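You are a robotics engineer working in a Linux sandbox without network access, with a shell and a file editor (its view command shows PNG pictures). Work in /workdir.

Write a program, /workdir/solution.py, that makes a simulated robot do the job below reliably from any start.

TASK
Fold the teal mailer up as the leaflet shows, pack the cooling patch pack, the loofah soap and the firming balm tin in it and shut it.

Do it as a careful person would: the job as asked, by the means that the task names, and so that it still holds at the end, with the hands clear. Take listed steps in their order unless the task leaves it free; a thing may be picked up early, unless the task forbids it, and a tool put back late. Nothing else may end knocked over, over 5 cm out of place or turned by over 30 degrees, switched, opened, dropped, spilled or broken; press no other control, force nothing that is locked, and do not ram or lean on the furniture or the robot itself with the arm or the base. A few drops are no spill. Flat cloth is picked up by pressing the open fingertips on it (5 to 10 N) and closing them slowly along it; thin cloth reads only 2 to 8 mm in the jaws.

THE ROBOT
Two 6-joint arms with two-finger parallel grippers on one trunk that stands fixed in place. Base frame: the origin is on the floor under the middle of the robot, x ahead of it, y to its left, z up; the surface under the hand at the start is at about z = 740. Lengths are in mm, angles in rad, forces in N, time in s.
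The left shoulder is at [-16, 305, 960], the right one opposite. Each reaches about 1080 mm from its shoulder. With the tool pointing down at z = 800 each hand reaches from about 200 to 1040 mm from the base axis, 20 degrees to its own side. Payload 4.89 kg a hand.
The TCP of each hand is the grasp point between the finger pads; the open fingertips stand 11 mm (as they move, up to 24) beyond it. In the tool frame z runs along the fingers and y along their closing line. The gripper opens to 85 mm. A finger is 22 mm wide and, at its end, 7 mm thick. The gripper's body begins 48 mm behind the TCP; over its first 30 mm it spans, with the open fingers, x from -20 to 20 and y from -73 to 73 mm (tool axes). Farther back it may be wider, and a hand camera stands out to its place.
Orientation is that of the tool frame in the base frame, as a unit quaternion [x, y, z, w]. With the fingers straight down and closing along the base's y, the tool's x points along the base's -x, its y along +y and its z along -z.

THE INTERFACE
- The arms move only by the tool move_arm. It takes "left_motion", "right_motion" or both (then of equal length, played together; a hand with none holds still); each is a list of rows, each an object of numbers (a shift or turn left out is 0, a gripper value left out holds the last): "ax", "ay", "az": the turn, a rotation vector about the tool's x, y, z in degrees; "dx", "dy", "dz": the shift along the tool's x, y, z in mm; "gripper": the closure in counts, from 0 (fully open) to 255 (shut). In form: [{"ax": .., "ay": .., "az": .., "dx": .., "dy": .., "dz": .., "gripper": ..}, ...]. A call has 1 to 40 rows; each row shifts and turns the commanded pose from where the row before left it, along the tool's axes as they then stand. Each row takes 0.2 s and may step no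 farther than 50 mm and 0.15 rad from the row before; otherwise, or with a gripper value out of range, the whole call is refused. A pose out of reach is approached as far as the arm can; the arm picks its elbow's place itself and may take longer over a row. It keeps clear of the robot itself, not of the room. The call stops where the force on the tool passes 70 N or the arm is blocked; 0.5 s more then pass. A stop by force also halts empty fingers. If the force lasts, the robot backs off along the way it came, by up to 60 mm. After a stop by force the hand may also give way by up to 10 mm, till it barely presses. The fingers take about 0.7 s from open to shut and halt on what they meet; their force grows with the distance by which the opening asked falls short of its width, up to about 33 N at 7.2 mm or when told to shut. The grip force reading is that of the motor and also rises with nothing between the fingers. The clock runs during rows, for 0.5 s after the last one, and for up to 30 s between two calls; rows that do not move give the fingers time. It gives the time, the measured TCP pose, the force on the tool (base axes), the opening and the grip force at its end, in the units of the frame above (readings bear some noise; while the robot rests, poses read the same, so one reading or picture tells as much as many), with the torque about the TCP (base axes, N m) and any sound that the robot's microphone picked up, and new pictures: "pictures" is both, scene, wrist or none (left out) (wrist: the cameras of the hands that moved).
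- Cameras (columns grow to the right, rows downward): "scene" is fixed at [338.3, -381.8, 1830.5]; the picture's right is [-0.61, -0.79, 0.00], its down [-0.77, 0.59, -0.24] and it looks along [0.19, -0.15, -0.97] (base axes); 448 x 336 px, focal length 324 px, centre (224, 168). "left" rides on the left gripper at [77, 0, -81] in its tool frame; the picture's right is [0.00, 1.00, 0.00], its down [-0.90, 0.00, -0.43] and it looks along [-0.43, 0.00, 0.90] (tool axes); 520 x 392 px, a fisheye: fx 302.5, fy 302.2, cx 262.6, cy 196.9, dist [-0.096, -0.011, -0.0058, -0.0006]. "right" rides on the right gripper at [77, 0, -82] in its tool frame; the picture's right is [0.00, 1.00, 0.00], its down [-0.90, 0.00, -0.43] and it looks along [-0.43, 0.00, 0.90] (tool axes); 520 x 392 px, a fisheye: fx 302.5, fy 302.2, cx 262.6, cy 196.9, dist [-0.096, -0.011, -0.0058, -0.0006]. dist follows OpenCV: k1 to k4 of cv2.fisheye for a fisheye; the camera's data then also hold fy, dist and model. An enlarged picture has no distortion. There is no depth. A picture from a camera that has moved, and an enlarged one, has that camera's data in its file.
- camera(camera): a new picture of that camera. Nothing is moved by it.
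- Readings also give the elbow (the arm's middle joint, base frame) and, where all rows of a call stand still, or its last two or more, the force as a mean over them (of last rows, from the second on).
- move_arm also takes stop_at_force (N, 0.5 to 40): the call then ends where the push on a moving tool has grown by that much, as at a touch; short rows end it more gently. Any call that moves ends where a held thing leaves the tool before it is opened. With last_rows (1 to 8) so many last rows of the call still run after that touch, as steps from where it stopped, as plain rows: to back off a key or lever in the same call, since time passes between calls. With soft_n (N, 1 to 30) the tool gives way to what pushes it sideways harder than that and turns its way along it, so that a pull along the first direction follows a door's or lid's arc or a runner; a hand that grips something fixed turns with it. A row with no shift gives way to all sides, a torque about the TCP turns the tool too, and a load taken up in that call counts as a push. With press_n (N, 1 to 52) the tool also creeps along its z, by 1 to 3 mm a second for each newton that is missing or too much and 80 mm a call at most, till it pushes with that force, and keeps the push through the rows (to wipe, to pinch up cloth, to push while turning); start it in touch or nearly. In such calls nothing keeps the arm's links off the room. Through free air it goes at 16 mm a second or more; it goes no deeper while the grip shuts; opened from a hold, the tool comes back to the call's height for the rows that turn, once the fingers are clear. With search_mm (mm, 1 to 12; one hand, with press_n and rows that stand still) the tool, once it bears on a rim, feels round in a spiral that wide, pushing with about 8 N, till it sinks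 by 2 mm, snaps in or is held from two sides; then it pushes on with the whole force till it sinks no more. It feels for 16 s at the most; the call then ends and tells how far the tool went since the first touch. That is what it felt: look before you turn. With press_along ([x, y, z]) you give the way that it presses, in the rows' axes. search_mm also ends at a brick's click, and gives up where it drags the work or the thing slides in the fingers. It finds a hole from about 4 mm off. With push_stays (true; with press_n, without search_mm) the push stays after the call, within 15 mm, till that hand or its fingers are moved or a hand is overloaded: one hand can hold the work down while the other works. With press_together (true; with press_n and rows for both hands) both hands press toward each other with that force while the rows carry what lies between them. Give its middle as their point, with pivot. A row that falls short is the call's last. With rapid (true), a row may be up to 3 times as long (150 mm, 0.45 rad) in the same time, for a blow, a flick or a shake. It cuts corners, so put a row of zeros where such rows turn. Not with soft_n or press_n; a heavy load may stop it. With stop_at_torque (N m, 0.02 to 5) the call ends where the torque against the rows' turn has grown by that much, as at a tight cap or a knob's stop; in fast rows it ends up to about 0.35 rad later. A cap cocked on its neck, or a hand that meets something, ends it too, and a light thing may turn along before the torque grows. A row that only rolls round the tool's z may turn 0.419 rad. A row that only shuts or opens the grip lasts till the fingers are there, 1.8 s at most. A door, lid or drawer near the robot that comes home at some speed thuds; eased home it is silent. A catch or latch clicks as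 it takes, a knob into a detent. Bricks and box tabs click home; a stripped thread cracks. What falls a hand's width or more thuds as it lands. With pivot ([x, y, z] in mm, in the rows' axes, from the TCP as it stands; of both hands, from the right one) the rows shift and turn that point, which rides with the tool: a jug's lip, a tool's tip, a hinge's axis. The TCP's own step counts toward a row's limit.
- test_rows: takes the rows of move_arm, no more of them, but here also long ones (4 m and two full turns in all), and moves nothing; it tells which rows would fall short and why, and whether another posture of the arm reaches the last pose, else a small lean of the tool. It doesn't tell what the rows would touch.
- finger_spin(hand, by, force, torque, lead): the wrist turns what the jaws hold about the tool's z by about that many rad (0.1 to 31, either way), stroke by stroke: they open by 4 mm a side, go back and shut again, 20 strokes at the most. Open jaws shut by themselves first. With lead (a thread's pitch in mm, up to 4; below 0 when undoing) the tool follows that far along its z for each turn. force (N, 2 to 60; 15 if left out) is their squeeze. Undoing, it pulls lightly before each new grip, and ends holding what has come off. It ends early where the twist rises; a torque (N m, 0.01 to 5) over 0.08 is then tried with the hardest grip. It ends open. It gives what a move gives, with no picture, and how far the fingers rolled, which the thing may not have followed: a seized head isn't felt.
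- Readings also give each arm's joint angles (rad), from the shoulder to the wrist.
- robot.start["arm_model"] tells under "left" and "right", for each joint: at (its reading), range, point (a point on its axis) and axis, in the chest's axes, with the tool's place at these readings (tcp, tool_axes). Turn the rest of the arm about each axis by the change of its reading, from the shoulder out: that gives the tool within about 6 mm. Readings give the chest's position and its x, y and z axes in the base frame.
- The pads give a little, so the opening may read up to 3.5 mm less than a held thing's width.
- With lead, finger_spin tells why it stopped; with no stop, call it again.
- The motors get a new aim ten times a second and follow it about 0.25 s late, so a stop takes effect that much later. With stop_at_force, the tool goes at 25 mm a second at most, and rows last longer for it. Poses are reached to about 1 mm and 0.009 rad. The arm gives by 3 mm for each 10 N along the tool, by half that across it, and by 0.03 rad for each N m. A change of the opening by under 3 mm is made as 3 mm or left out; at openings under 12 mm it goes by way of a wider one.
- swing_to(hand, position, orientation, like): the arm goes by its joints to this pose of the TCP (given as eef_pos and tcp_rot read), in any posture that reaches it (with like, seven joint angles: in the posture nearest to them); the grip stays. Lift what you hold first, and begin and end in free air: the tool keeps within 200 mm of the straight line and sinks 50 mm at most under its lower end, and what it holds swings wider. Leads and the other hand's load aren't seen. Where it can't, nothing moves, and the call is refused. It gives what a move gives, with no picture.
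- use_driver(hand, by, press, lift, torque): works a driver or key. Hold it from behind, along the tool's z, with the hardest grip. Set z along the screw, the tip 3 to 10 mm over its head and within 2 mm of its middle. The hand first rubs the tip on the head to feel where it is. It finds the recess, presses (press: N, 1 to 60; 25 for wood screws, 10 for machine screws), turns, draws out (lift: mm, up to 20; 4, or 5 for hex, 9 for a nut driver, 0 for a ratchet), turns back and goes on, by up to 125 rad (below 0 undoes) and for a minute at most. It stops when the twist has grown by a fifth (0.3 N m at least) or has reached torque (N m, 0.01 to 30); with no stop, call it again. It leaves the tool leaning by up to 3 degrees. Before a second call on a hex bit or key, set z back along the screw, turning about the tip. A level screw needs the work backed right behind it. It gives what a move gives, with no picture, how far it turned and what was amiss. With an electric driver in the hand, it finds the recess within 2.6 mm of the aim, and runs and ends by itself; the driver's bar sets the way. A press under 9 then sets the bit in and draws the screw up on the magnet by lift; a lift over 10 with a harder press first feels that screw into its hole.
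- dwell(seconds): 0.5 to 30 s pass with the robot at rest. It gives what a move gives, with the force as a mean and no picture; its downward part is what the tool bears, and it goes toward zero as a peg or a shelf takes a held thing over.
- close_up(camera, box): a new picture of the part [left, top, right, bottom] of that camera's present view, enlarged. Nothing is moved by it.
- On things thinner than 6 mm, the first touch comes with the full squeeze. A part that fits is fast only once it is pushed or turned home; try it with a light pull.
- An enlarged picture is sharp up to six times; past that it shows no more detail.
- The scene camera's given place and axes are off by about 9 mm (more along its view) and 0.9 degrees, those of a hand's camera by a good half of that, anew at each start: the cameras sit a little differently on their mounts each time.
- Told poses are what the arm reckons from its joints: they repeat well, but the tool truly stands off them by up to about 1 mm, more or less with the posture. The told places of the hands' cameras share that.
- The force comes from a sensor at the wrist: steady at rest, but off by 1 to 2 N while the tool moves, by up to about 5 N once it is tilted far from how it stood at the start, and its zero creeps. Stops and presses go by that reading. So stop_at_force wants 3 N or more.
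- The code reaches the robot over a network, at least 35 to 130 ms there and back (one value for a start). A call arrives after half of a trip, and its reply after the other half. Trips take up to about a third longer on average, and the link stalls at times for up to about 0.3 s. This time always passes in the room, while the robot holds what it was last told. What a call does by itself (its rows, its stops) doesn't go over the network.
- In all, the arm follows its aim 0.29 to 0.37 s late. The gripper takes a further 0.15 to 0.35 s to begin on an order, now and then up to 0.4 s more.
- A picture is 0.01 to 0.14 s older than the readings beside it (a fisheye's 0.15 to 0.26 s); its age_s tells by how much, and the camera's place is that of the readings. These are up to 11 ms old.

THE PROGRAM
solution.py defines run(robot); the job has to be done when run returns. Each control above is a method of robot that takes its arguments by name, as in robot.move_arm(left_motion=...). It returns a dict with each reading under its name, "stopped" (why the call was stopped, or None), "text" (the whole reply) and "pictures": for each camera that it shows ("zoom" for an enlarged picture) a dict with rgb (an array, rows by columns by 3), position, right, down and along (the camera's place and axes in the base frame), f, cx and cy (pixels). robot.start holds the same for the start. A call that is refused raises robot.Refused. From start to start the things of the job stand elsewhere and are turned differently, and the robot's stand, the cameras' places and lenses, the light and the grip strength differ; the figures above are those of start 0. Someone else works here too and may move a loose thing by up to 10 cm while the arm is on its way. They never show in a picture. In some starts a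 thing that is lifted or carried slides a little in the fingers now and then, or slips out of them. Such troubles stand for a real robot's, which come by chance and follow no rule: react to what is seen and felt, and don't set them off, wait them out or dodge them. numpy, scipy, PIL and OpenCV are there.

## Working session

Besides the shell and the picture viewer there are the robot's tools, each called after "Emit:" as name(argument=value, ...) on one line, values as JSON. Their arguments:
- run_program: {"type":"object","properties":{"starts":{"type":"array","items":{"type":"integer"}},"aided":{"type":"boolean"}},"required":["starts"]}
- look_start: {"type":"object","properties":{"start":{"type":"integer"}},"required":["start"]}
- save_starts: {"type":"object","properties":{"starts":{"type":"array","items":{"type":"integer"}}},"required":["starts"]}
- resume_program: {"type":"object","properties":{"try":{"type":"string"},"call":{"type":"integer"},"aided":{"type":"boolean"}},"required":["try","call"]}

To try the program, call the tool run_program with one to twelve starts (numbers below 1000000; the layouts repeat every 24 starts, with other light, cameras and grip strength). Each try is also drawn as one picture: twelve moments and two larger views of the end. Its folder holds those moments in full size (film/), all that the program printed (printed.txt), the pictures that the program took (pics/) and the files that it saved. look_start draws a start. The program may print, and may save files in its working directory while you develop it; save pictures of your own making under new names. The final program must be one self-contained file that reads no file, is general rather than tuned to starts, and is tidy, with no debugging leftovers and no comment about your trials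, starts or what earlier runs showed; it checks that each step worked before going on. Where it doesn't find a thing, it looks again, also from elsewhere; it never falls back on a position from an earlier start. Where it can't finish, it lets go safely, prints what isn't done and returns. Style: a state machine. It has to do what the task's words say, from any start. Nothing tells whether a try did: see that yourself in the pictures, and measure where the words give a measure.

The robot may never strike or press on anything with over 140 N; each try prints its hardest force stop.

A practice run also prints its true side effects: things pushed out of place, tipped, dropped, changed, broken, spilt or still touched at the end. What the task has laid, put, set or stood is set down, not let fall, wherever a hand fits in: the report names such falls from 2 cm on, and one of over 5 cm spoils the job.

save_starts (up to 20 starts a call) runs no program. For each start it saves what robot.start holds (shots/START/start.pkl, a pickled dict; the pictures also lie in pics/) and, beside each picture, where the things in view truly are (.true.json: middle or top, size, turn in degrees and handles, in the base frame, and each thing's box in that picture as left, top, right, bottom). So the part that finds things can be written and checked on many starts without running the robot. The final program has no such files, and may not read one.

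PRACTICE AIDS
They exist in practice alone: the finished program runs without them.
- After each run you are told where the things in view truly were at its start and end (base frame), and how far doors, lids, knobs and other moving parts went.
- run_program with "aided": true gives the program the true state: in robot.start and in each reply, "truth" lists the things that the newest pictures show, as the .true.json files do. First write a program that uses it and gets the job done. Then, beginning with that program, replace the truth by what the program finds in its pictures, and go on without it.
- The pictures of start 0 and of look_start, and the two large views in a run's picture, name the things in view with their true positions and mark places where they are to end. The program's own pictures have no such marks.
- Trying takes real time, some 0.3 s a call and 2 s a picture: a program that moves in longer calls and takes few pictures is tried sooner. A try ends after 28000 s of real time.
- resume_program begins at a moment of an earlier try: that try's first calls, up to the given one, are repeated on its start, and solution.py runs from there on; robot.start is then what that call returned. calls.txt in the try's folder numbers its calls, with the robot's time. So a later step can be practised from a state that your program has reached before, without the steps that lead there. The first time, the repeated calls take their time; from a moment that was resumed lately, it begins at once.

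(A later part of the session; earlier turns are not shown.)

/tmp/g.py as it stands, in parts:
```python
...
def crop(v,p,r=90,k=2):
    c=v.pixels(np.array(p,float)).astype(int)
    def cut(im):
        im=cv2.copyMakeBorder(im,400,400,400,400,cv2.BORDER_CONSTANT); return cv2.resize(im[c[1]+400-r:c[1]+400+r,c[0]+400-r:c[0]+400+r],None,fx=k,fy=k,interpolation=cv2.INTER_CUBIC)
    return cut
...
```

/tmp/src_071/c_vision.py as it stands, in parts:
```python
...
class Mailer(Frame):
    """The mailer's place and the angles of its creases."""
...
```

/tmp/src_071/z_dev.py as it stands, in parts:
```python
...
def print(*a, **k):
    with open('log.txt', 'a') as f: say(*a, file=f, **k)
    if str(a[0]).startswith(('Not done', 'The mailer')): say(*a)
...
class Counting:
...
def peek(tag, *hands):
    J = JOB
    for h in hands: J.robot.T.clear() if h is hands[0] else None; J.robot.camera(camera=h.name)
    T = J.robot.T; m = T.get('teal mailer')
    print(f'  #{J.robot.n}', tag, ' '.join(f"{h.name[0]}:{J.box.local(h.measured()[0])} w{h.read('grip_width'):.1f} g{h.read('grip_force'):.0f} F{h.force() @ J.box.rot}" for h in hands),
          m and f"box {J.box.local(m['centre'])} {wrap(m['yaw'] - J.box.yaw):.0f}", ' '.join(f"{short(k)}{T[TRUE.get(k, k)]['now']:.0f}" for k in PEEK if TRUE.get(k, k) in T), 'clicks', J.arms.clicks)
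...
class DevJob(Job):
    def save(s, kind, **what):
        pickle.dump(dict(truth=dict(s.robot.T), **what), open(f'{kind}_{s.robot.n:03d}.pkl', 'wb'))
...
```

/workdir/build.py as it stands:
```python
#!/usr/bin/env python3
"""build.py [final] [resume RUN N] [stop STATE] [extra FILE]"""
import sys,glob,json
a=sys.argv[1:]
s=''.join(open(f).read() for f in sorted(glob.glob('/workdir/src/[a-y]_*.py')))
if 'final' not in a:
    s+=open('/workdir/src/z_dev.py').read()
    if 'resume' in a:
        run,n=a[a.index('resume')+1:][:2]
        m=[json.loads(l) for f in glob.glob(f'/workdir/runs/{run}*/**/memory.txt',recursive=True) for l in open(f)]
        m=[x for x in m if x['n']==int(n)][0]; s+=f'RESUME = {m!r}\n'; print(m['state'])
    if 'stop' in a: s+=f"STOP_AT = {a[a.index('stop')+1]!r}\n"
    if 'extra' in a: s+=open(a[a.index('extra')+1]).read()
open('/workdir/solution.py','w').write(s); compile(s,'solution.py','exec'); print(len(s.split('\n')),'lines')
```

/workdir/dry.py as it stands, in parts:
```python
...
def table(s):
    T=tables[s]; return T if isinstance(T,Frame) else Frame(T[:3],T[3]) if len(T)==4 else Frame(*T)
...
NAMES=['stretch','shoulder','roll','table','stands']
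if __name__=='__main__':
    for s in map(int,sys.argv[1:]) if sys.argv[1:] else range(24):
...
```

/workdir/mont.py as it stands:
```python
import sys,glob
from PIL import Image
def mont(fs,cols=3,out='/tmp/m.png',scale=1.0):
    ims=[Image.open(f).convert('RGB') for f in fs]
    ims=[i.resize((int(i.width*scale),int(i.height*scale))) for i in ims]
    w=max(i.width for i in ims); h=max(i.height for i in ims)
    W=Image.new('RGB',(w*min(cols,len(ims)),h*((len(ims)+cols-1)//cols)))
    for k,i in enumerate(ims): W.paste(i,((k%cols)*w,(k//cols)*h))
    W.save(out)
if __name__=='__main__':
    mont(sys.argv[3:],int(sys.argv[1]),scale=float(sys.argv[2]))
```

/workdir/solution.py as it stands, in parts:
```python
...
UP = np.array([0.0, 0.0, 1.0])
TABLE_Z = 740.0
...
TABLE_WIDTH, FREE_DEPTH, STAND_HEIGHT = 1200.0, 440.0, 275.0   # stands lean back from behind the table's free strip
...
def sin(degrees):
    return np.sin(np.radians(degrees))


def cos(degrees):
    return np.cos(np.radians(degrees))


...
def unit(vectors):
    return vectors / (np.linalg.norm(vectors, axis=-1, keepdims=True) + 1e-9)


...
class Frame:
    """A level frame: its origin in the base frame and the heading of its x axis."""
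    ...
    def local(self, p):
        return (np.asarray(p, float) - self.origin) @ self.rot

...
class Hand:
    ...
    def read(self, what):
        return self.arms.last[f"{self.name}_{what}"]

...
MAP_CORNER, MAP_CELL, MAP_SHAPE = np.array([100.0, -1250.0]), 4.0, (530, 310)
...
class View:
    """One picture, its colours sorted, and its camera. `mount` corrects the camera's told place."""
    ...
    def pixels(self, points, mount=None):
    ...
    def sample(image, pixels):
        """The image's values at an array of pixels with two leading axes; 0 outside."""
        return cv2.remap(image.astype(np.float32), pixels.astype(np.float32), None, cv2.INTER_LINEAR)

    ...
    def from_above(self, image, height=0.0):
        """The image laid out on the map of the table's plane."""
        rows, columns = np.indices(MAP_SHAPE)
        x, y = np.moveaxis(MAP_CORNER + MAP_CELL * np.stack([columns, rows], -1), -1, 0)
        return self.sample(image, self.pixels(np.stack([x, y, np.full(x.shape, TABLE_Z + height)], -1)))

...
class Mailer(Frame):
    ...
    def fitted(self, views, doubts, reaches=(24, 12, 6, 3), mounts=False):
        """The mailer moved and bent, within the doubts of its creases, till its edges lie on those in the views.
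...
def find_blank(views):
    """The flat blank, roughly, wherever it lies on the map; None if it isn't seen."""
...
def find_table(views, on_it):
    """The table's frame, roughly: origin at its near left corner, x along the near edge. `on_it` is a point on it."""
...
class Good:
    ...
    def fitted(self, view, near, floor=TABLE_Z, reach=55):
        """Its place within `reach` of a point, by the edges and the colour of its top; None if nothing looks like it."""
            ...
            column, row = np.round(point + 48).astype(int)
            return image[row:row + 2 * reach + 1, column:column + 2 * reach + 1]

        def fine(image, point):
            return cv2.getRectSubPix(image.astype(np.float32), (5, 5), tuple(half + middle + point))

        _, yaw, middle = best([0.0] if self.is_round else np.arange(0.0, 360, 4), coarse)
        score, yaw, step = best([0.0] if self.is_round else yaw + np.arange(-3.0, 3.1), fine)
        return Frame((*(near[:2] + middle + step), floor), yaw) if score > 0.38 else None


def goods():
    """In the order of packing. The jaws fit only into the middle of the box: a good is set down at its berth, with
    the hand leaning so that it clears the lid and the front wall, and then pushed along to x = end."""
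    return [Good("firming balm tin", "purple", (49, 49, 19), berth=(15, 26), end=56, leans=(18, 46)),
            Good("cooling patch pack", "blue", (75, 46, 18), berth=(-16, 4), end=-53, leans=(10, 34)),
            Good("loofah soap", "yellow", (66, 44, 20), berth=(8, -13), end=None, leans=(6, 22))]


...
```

View /tmp/m.png

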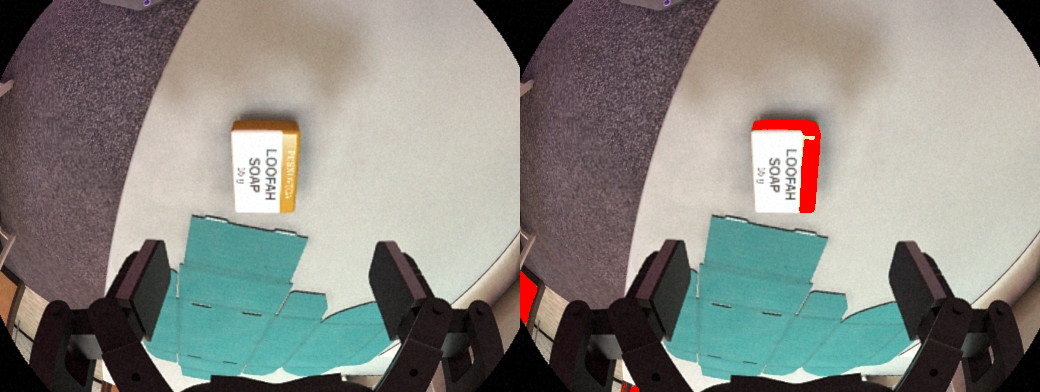

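```bash
cd /workdir; nproc; cat > cand.py <<'EOF'
"""cand.py RUNGLOB: all candidate detections of the goods in the tries' pictures -> /tmp/cand/*.pkl"""
import json,sys,glob,os,pickle,numpy as np
from PIL import Image
from multiprocessing import Pool
src=open('/workdir/runs/071_start146/solution.py').read().replace("return Frame((*(near[:2] + middle + step), floor), yaw) if score > 0.38 else None","return Frame((*(near[:2] + middle + step), floor), yaw), score")
exec(src); cv2.setNumThreads(1)
def load(f):
    p=json.load(open(f+'.json')); p['rgb']=np.array(Image.open(f+'.png').convert('RGB')); return View(f.split('_')[-1],p,np.zeros(6))
def one(d):
    views=[load(d+'/pics/'+n) for n in ('001_scene','002_left','003_right')]
    box=find_blank(views); table=find_table(views,box.point(0,55,0)); out=[]
    for f in sorted(glob.glob(d+'/pics/*.png')):
        if 'scene' in f or '/000' in f: continue
        v=load(f[:-4]); level=v.from_above(v.pale|v.teal)
        for g in goods():
            mask = cv2.dilate((v.from_above(v.colours[g.colour], g.height) > 0.4).astype(np.uint8), None)
            _, _, stats, middles = cv2.connectedComponentsWithStats(mask)
            for k in np.argsort(-stats[1:, cv2.CC_STAT_AREA]) + 1:
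                point = np.append(MAP_CORNER + MAP_CELL * middles[k], TABLE_Z)
                x, depth, _ = table.local(point)
                if 20 < stats[k, cv2.CC_STAT_AREA] < 700 and 0 < x < TABLE_WIDTH and 0 < depth < FREE_DEPTH + 30:
                    place,score=g.fitted(v,point)
                    ring=np.array([place.point(65*cos(t),65*sin(t),0) for t in range(0,360,10)])
                    out.append(dict(f=f,g=g.colour,area=stats[k,4],p=place.origin,yaw=place.yaw,score=score,steep=unit(v.position-place.origin)[2],
                                    dist=np.linalg.norm(v.position-place.origin),ring=v.sample(v.pale|v.teal,v.pixels(ring)[None]).mean(),px=v.pixels(place.origin+g.height*UP),tab=table.local(place.origin)[:2]))
    pickle.dump(out,open('/tmp/cand/'+os.path.basename(d)+'.pkl','wb')); return d
if __name__=='__main__':
    os.makedirs('/tmp/cand',exist_ok=True)
    with Pool(int(sys.argv[1])) as P:
        for d in P.imap_unordered(one,[d for a in sys.argv[2:] for d in sorted(glob.glob(f'/workdir/runs/{a}_start*'))]): print(d,flush=True)
EOF
OMP_NUM_THREADS=1 OPENBLAS_NUM_THREADS=1 timeout 3000 python3 cand.py $(nproc) 071 068 064
```

```text
2
/workdir/runs/071_start144
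/workdir/runs/071_start145
/workdir/runs/071_start147
/workdir/runs/071_start146
/workdir/runs/071_start148
/workdir/runs/071_start149
/workdir/runs/071_start150
/workdir/runs/071_start151
/workdir/runs/071_start152
/workdir/runs/071_start153
/workdir/runs/071_start154
/workdir/runs/071_start155
/workdir/runs/068_start133
/workdir/runs/068_start132
/workdir/runs/068_start135
/workdir/runs/068_start134
/workdir/runs/068_start136
/workdir/runs/068_start137
/workdir/runs/068_start138
/workdir/runs/068_start139
/workdir/runs/068_start140
/workdir/runs/068_start141
/workdir/runs/068_start142
/workdir/runs/068_start143
/workdir/runs/064_start121
/workdir/runs/064_start120
/workdir/runs/064_start122
/workdir/runs/064_start123
/workdir/runs/064_start124
/workdir/runs/064_start125
/workdir/runs/064_start126
/workdir/runs/064_start127
/workdir/runs/064_start128
/workdir/runs/064_start129
/workdir/runs/064_start130
/workdir/runs/064_start131
```

```bash
cd /workdir; cat > /tmp/ev.py <<'EOF'
import pickle,glob,numpy as np
from PIL import Image,ImageDraw
np.set_printoptions(precision=0,suppress=True)
C=[c for f in sorted(glob.glob('/tmp/cand/*.pkl')) for c in pickle.load(open(f,'rb'))]
A=[c for c in C if c['score']>0.38]
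print(len(C),len(A))
for lo,hi in ((0,.2),(.2,.3),(.3,.35),(.35,.4),(.4,.45),(.45,.5),(.5,.6),(.6,.8),(.8,1.1)):
    B=[c for c in A if lo<=c['steep']<hi]
    print(lo,hi,len(B),'ring<.4:',sum(c['ring']<.4 for c in B),'score q',np.round(100*np.percentile([c['score'] for c in B],[5,25,50,75])) if B else '')
# show the doubtful ones
S=[c for c in A if c['steep']<0.3 or c['ring']<0.3]
print(len(S))
rng=np.random.default_rng(0); S=[S[i] for i in sorted(rng.choice(len(S),min(96,len(S)),replace=False))]
S.sort(key=lambda c:c['steep'])
W=Image.new('RGB',(12*120,8*130))
for k,c in enumerate(S):
    x,y=c['px']; im=Image.open(c['f']).convert('RGB').crop((int(x-50),int(y-50),int(x+50),int(y+50))).resize((120,120))
    W.paste(im,((k%12)*120,(k//12)*130)); ImageDraw.Draw(W).text(((k%12)*120,(k//12)*130+119),f"{c['g'][0]} s{c['score']:.2f} e{c['steep']:.2f} r{c['ring']:.2f}",fill=(255,255,0))
W.save('/tmp/m.png')
EOF
python3 /tmp/ev.py
```

```text
5041 3032
0 0.2 1 ring<.4: 1 score q [46. 46. 46. 46.]
0.2 0.3 6 ring<.4: 3 score q [39. 41. 43. 45.]
0.3 0.35 7 ring<.4: 2 score q [39. 40. 41. 44.]
0.35 0.4 35 ring<.4: 6 score q [38. 40. 42. 43.]
0.4 0.45 126 ring<.4: 1 score q [39. 41. 43. 46.]
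0.45 0.5 246 ring<.4: 10 score q [40. 43. 46. 49.]
0.5 0.6 308 ring<.4: 0 score q [41. 48. 54. 59.]
0.6 0.8 1200 ring<.4: 0 score q [42. 55. 64. 69.]
0.8 1.1 1103 ring<.4: 3 score q [44. 55. 65. 71.]
22
```

View /tmp/m.png

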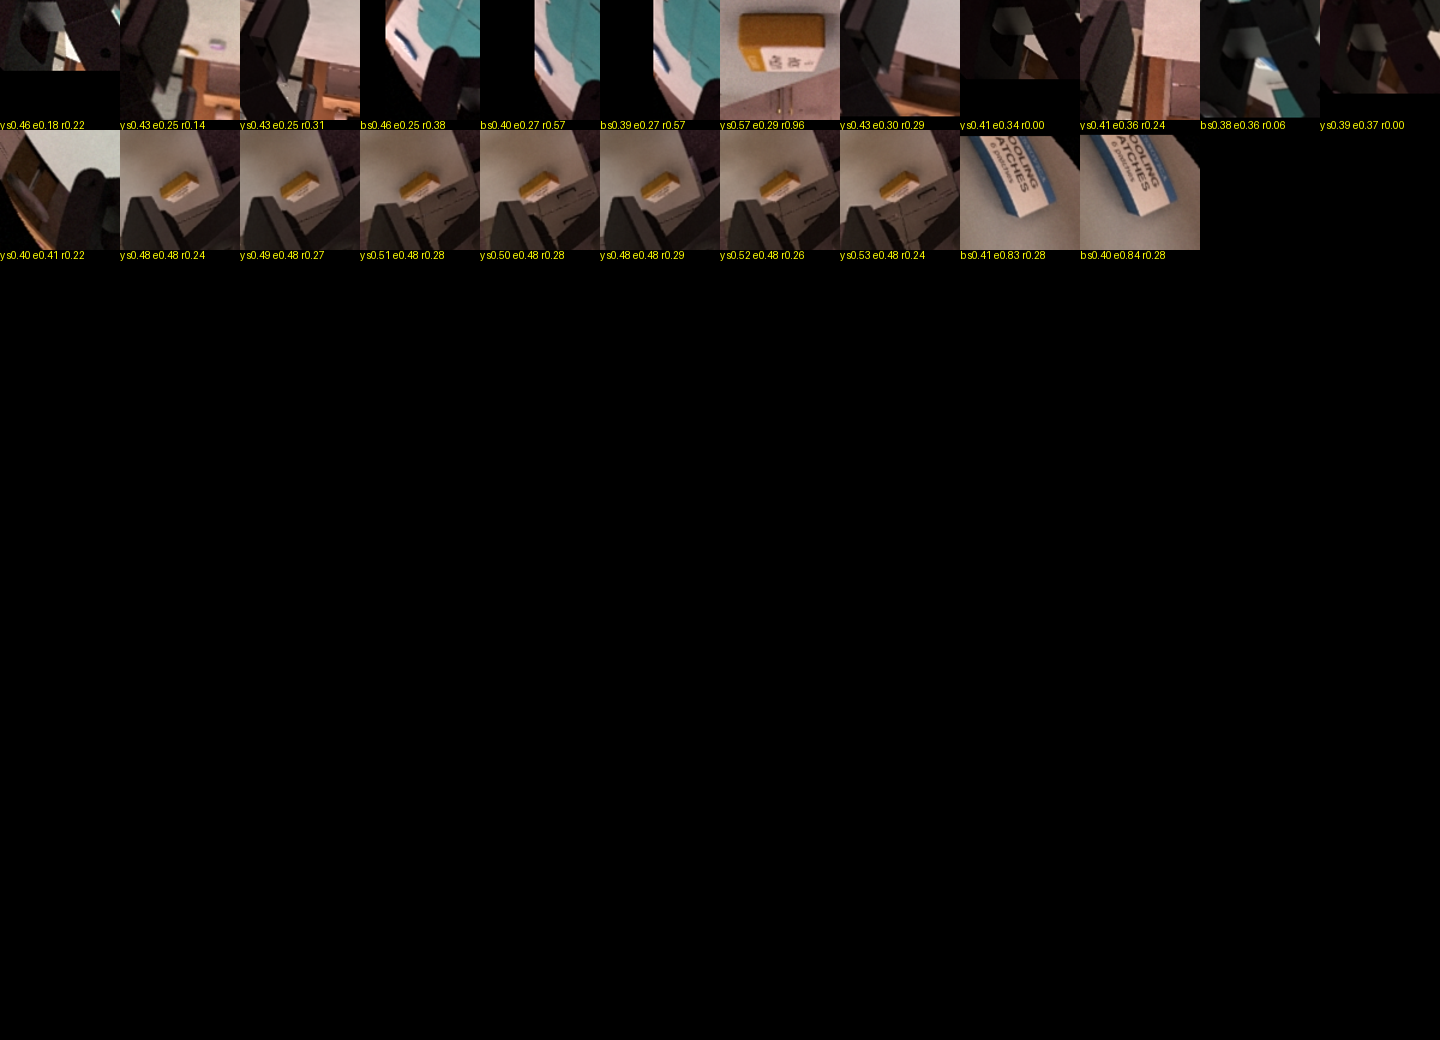

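```bash
cd /workdir; sed -i "s/^S=\[c for c in A if.*/S=[c for c in A if c['steep']>=0.45 and (c['score']<0.42 or c['ring']<0.45)]/" /tmp/ev.py; sed -i 's/min(96,/min(132,/; s/8\*130/11*130/' /tmp/ev.py; python3 /tmp/ev.py | tail -1
```

```text
176
```

View /tmp/m.png

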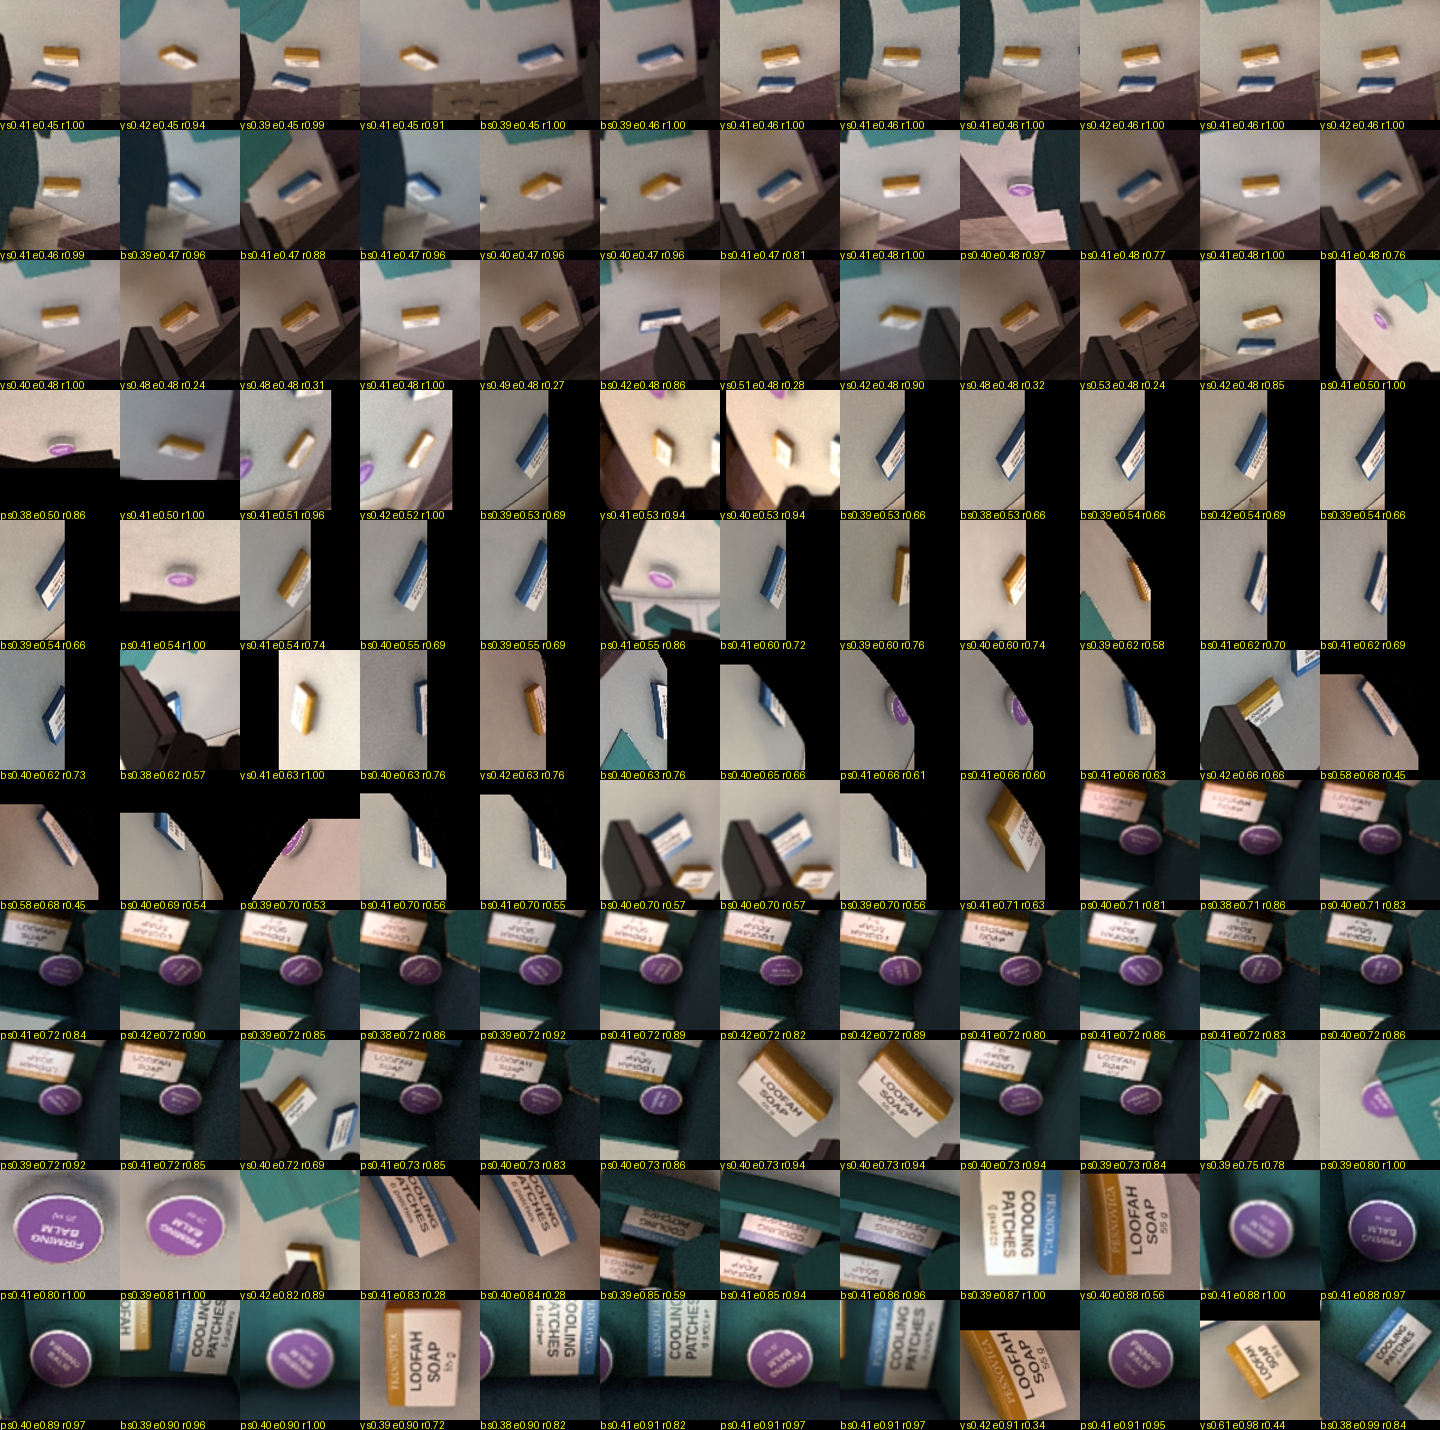

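```bash
cd /workdir; ls runs/071_start155/pics | grep png | tr '\n' ' '; echo; grep camera runs/071_start155/calls.txt | tr '\n' ';'; echo; grep -n -B14 -A12 "aren't in the jaws" runs/065_start116/log.txt | cut -c1-220; ls runs/071_start155/film
```

```text
000_left.png 000_right.png 000_scene.png 001_scene.png 002_left.png 003_right.png 007_right.png 009_right.png 012_right.png 014_right.png 017_right.png 030_right.png 044_right.png 055_right.png 066_right.png 074_right.png 081_right.png 092_right.png 099_right.png 103_left.png 105_left.png 107_left.png 110_left.png 111_right.png 125_left.png 126_right.png 139_left.png 140_right.png 157_left.png 158_right.png 168_left.png 169_right.png 186_left.png 187_right.png 204_left.png 205_right.png 229_left.png 230_right.png 267_left.png 268_right.png 294_left.png 295_right.png 309_right.png 312_right.png 314_right.png 327_right.png 334_right.png 337_right.png 350_right.png 357_right.png 361_right.png 373_right.png 375_left.png 376_right.png 388_left.png 389_right.png 401_left.png 402_right.png 416_left.png 417_right.png 433_left.png 434_right.png 
1 0.1 s camera;2 0.1 s camera;3 0.2 s camera;6 7.9 s camera;8 12.2 s camera;10 15.0 s camera;12 19.8 s camera;14 26.4 s camera;24 48.1 s camera;34 69.0 s camera;42 89.2 s camera;50 110.4 s camera;56 123.0 s camera;62 140.7 s camera;70 162.4 s camera;76 177.1 s camera;79 185.1 s camera;81 189.3 s camera;83 192.2 s camera;85 196.3 s camera;86 196.3 s camera;98 231.8 s camera;99 231.9 s camera;110 267.1 s camera;111 267.2 s camera;125 311.9 s camera;126 311.9 s camera;135 329.3 s camera;136 329.3 s camera;151 369.0 s camera;152 369.1 s camera;167 410.0 s camera;168 410.1 s camera;190 470.8 s camera;191 470.9 s camera;225 560.1 s camera;226 560.2 s camera;250 623.0 s camera;251 623.1 s camera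;264 648.8 s camera;267 655.1 s camera;269 656.6 s camera;281 681.3 s camera;288 691.9 s camera;291 698.0 s camera;303 722.5 s camera;310 732.8 s camera;313 738.6 s camera;325 761.9 s camera;327 766.2 s camera;328 766.3 s camera;339 794.7 s camera;340 794.8 s camera;351 821.3 s camera;352 821.4 s camera;366 849.2 s camera;367 849.3 s camera;382 883.8 s camera;383 883.8 s camera;
44-#94 t=240 DRAG
45-#101 t=254 DRAG
46-  #104 see at [712.3 152.1] -76.6 n=229 0.93 err [-1.2 -0.4] 0.4 FW83/83 BW79/80
47-#104 t=258 EARS
48-#117 t=297 EARS
49-  #120 see at [713.9 152.2] -77.2 n=301 0.93 err [-0.2 -0.1] -0.2 FW79/80 BW79/84 LFE85/80 LBE82/76 LIW3/-0
50-#133 t=339 EARS
51-  #136 see at [715.4 152. ] -76.9 n=322 0.90 err [0.1 0.4] 0.1 FW80/81 BW77/81 LFE85/80 LBE82/76 LWT3/0 LIW4/-0 RFE84/81 RBE83/79 RIW3/0
52-#136 t=341 SIDES
53-   #145 STOP stopped in row 14 (right hand): the held thing left the tool; the commanded pose is now the measured one
54-   #164 TXT heard: click, click
55-  lock True 9 9 9 9
56-#168 t=428 SIDES
57-  #171 see at [716.4 150.2] -77.2 n=280 0.86 err [-0.1  0.4] 0.8 FW87/88 BW85/87 LFE85/80 LBE85/76 LWT4/1 LIW5/-0 RFE83/90 RBE82/90 ROW90/90 RWT90/88 RIW90/91
58:Setback while trying to roll both sides over till they lock: the side's walls aren't in the jaws
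59-#191 t=486 SIDES
60-  #194 see at [717.7 150.1] -78.6 n=266 0.80 err [0.  0.7] 0.4 FW88/90 BW86/88 L3/-0 LFE89/81 LBE87/76 LOW-8/0 LWT-23/1 LIW48/1 RFE82/90 RBE81/90 ROW90/90 RWT90/88 RIW90/91
61-   #203 STOP stopped in row 14 (left hand): the held thing left the tool; the commanded pose is now the measured one
62-   #211 TXT heard: click, click
63-  lock True 9 9**
64-#217 t=551 SIDES
65-  #220 see at [724.6 152.6] -77.8 n=265 0.75 err [-0.4  0.7] 0.2 FW88/89 BW85/89 L4/-2 LFE84/90 LBE83/90 LOW90/90 LWT89/84 LIW90/96 RFE82/90 RBE81/90 ROW90/90 RWT89/88 RIW90/92
66-  #222 before seat l:[-116.3  -27.1  246.2] w84.8 g0 F[ 0.1 -0.8 -0.2] r:[117.5 -29.8 250.8] w84.8 g0 F[ 0.3 -0.7  0.7] box [ 0.4 -0.7  1. ] -0 LWT84 LIW96 RWT88 clicks 2
67-  #234 after seat l:[-229.4  -29.7  175.7] w0.0 g25 F[ 0.  -0.7 -0.2] r:[229.8 -29.9 175.6] w0.0 g27 F[-0.3 -0.5  0.5] box [-3.2 -3.   1. ] -1 LWT94 LIW86 RWT89 RIW90 clicks 2
68-#234 t=576 PACK
69-  #237 see at [722.  155.8] -79.0 n=69 0.92 err [-0.6  1.1] -0.0
70-  #241 purple [688.  518.5] 0 err [1.  0.5] 0 z 750.0
00_0s.png
01_37s.png
02_60s.png
03_102s.png
04_154s.png
05_196s.png
06_288s.png
07_361s.png
08_505s.png
09_700s.png
10_780s.png
11_884s.png
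```

```bash
cd /workdir; python3 mont.py 3 1 runs/071_start155/pics/{229_left,230_right}.png runs/071_start155/film/08_505s.png runs/071_start155/pics/{267_left,268_right,294_left}.png; sed -n 190,226p runs/071_start155/calls.txt | tr '\n' ';'
```

```text
190 470.8 s camera;191 470.9 s camera;192 477.7 s move_arm;193 479.4 s move_arm;194 481.9 s move_arm;195 483.2 s move_arm;196 484.6 s move_arm;197 486.1 s move_arm;198 492.1 s move_arm;199 496.0 s move_arm;200 500.7 s move_arm;201 501.7 s move_arm;202 504.0 s move_arm;203 505.4 s move_arm;204 510.1 s move_arm;205 513.0 s move_arm;206 515.2 s move_arm;207 517.8 s move_arm;208 520.5 s move_arm;209 522.8 s move_arm;210 524.8 s move_arm;211 527.7 s move_arm;212 530.5 s move_arm;213 533.4 s move_arm;214 535.0 s move_arm;215 537.9 s move_arm;216 540.5 s move_arm;217 543.2 s move_arm;218 546.2 s move_arm;219 549.1 s move_arm;220 550.7 s move_arm;221 552.8 s move_arm;222 555.0 s move_arm;223 556.5 s move_arm;224 560.0 s move_arm;225 560.1 s camera;226 560.2 s camera;
```

View /tmp/m.png

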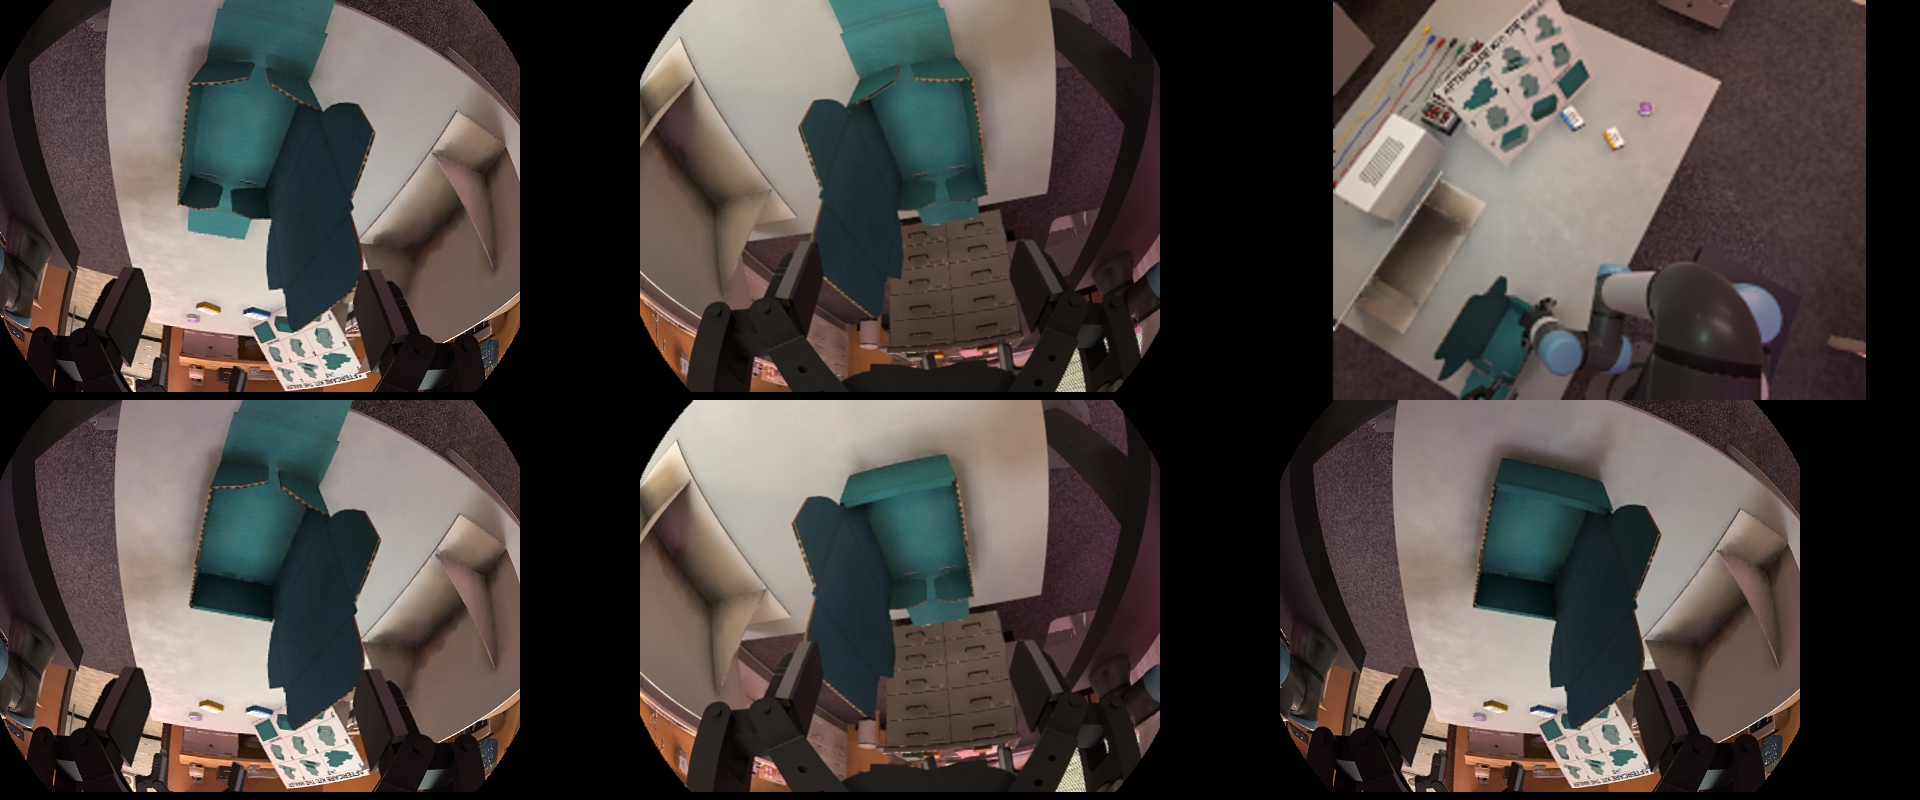

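```bash
cd /workdir; sed -n 167,190p runs/071_start155/calls.txt | tr '\n' ';'; cat > /tmp/x3.py <<'EOF'
def run(robot):
    global JOB
    s = JOB = DevJob(Counting(robot))
    s.robot.camera(camera='left'); s.robot.camera(camera='right'); s.robot.camera(camera='scene')
    m = s.robot.T['teal mailer']
    box = s.box = Mailer(m['centre'], m['yaw'])
    peek('now', s.left, s.right)
    for k, t in s.robot.T.items(): print(k, box.local(t['centre']), t.get('now'))
EOF
./build.py extra /tmp/x3.py
```

```text
167 410.0 s camera;168 410.1 s camera;169 416.7 s move_arm;170 418.2 s move_arm;171 420.6 s move_arm;172 421.9 s move_arm;173 423.2 s move_arm;174 424.8 s move_arm;175 430.8 s move_arm;176 434.7 s move_arm;177 438.2 s move_arm;178 440.8 s move_arm;179 442.3 s move_arm;180 447.1 s move_arm;181 450.2 s move_arm;182 452.4 s move_arm;183 454.9 s move_arm;184 457.8 s move_arm;185 460.8 s move_arm;186 462.9 s move_arm;187 464.5 s move_arm;188 466.2 s move_arm;189 470.7 s move_arm;190 470.8 s camera;1815 lines
```

Emit:
resume_program(try="071_start155", call=172, aided=true)

```text
start 155: the program crashed; ended at 422 s after 5 calls; force stops 0; side effects: kit box front is still touched; picture: runs/072_start155/film.png
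truly, at the start (base frame, mm): teal mailer middle [461.0, -473.0, 741.0], turned -110.0 degrees; cooling patch pack middle [688.0, -303.0, 749.0], turned 27.0 degrees; teal mailer inside top [464.0, -475.0, 743.0], turned -110.0 degrees; loofah soap middle [417.0, -131.0, 750.0], turned 8.0 degrees; firming balm tin middle [496.0, -883.0, 749.0], turned 127.0 degrees; teal mailer back wall middle [543.0, -502.0, 741.0], turned to -0.0 degrees (shut 90.0, open 0.0); teal mailer right back ear middle [503.0, -610.0, 741.0], turned to 0.0 degrees (shut 90.0, open 0.0); teal mailer right outer wall middle [419.0, -590.0, 741.0], turned to -0.0 degrees (shut 90.0, open 0.0); teal mailer front wall middle [379.0, -444.0, 741.0], turned to 0.0 degrees (shut 90.0, open 0.0); teal mailer right wall top middle [408.0, -622.0, 741.0], turned to 0.0 degrees (shut 90.0, open 0.0); teal mailer lid middle [623.0, -531.0, 741.0], turned to -0.0 degrees (shut 90.0, open 0.0); teal mailer right front ear middle [341.0, -553.0, 741.0], turned to -0.0 degrees (shut 90.0, open 0.0); teal mailer right lid wing middle [589.0, -630.0, 741.0], turned to 0.0 degrees (shut 90.0, open 0.0); teal mailer left back ear middle [580.0, -394.0, 741.0], turned to 0.0 degrees (shut 90.0, open 0.0); teal mailer left outer wall middle [502.0, -356.0, 741.0], turned to -0.0 degrees (shut 90.0, open 0.0); teal mailer right inner wall middle [397.0, -653.0, 741.0], turned to 0.0 degrees (shut 90.0, open 0.0)
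truly, at the end (base frame, mm): teal mailer middle [523.0, -97.0, 750.0], turned -90.0 degrees; cooling patch pack middle [688.0, -744.0, 749.0], turned -27.0 degrees; teal mailer inside top [527.0, -97.0, 751.0], turned -90.0 degrees; loofah soap middle [538.0, -743.0, 750.0], turned -34.0 degrees; firming balm tin middle [496.0, -883.0, 749.0], turned 127.0 degrees; teal mailer front wall middle [461.0, -95.0, 785.0], turned to 73.5 degrees (shut 90.0, open 0.0); teal mailer left front ear middle [486.0, 0.0, 787.0], turned to 77.5 degrees (shut 90.0, open 0.0); teal mailer right inner wall middle [522.0, -288.0, 756.0], turned to 0.4 degrees (shut 90.0, open 0.0); teal mailer right wall top middle [522.0, -255.0, 754.0], turned to 0.2 degrees (shut 90.0, open 0.0); teal mailer left outer wall middle [524.0, 27.0, 748.0], turned to 0.5 degrees (shut 90.0, open 0.0); teal mailer left back ear middle [565.0, -2.0, 777.0], turned to 79.2 degrees (shut 90.0, open 0.0); teal mailer right front ear middle [485.0, -189.0, 791.0], turned to 82.8 degrees (shut 90.0, open 0.0); teal mailer back wall middle [588.0, -97.0, 774.0], turned to 79.1 degrees (shut 90.0, open 0.0); teal mailer right outer wall middle [522.0, -221.0, 753.0], turned to 0.1 degrees (shut 90.0, open 0.0); teal mailer left wall top middle [525.0, 61.0, 747.0], turned to 0.4 degrees (shut 90.0, open 0.0); teal mailer lid middle [612.0, -95.0, 856.0], turned to 0.3 degrees (shut 90.0, open 0.0)
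truly, parts that move: teal mailer back wall turns from 90 (shut) to 0 (open) degrees: -0 at the start, -0.3 to 143.4 on the way, 79.1 at the end; teal mailer right back ear turns from 90 (shut) to 0 (open) degrees: 0 at the start, -15.9 to 137.7 on the way, 79.2 at the end; teal mailer right outer wall turns from 90 (shut) to 0 (open) degrees: -0 at the start, -0 to 0.2 on the way, 0.1 at the end; teal mailer front wall turns from 90 (shut) to 0 (open) degrees: 0 at the start, -3.1 to 142 on the way, 73.5 at the end; teal mailer right wall top turns from 90 (shut) to 0 (open) degrees: 0 at the start, -0.5 to 0.3 on the way, 0.2 at the end; teal mailer lid turns from 90 (shut) to 0 (open) degrees: -0 at the start, -0 to 7.6 on the way, 0.3 at the end; teal mailer right front ear turns from 90 (shut) to 0 (open) degrees: -0 at the start, -14.8 to 143.5 on the way, 82.8 at the end; teal mailer right lid wing turns from 90 (shut) to 0 (open) degrees: 0 at the start, -0.1 to 0 on the way, -0 at the end
Traceback (most recent call last):
  File "solution.py", line 1814, in run
    for k, t in s.robot.T.items(): print(k, box.local(t['centre']), t.get('now'))
                                                      ~^^^^^^^^^^
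KeyError: 'centre'
```

```bash
cd /workdir; cat runs/072_start155/log.txt; ls runs/072_start155/pics; python3 mont.py 3 1 $(ls runs/072_start155/pics/*.png | tail -5 | head -3)
```

```text
  #5 now l:[-32.8 -63.1  52.7] w2.9 g36 F[-0.2  0.7  0. ] r:[244.5 -39.3  12.7] w0.0 g21 F[ 1.8 -1.   3.2] box [ 0.  0. 10.] 0 LWT0 RWT0 RIW0 clicks 0
teal mailer [ 0.  0. 10.] None
cooling patch pack [647. 165.   9.] None
211_left.json
211_left.png
212_right.json
212_right.png
213_scene.json
213_scene.png
214_left.json
214_left.png
215_right.json
215_right.png
```

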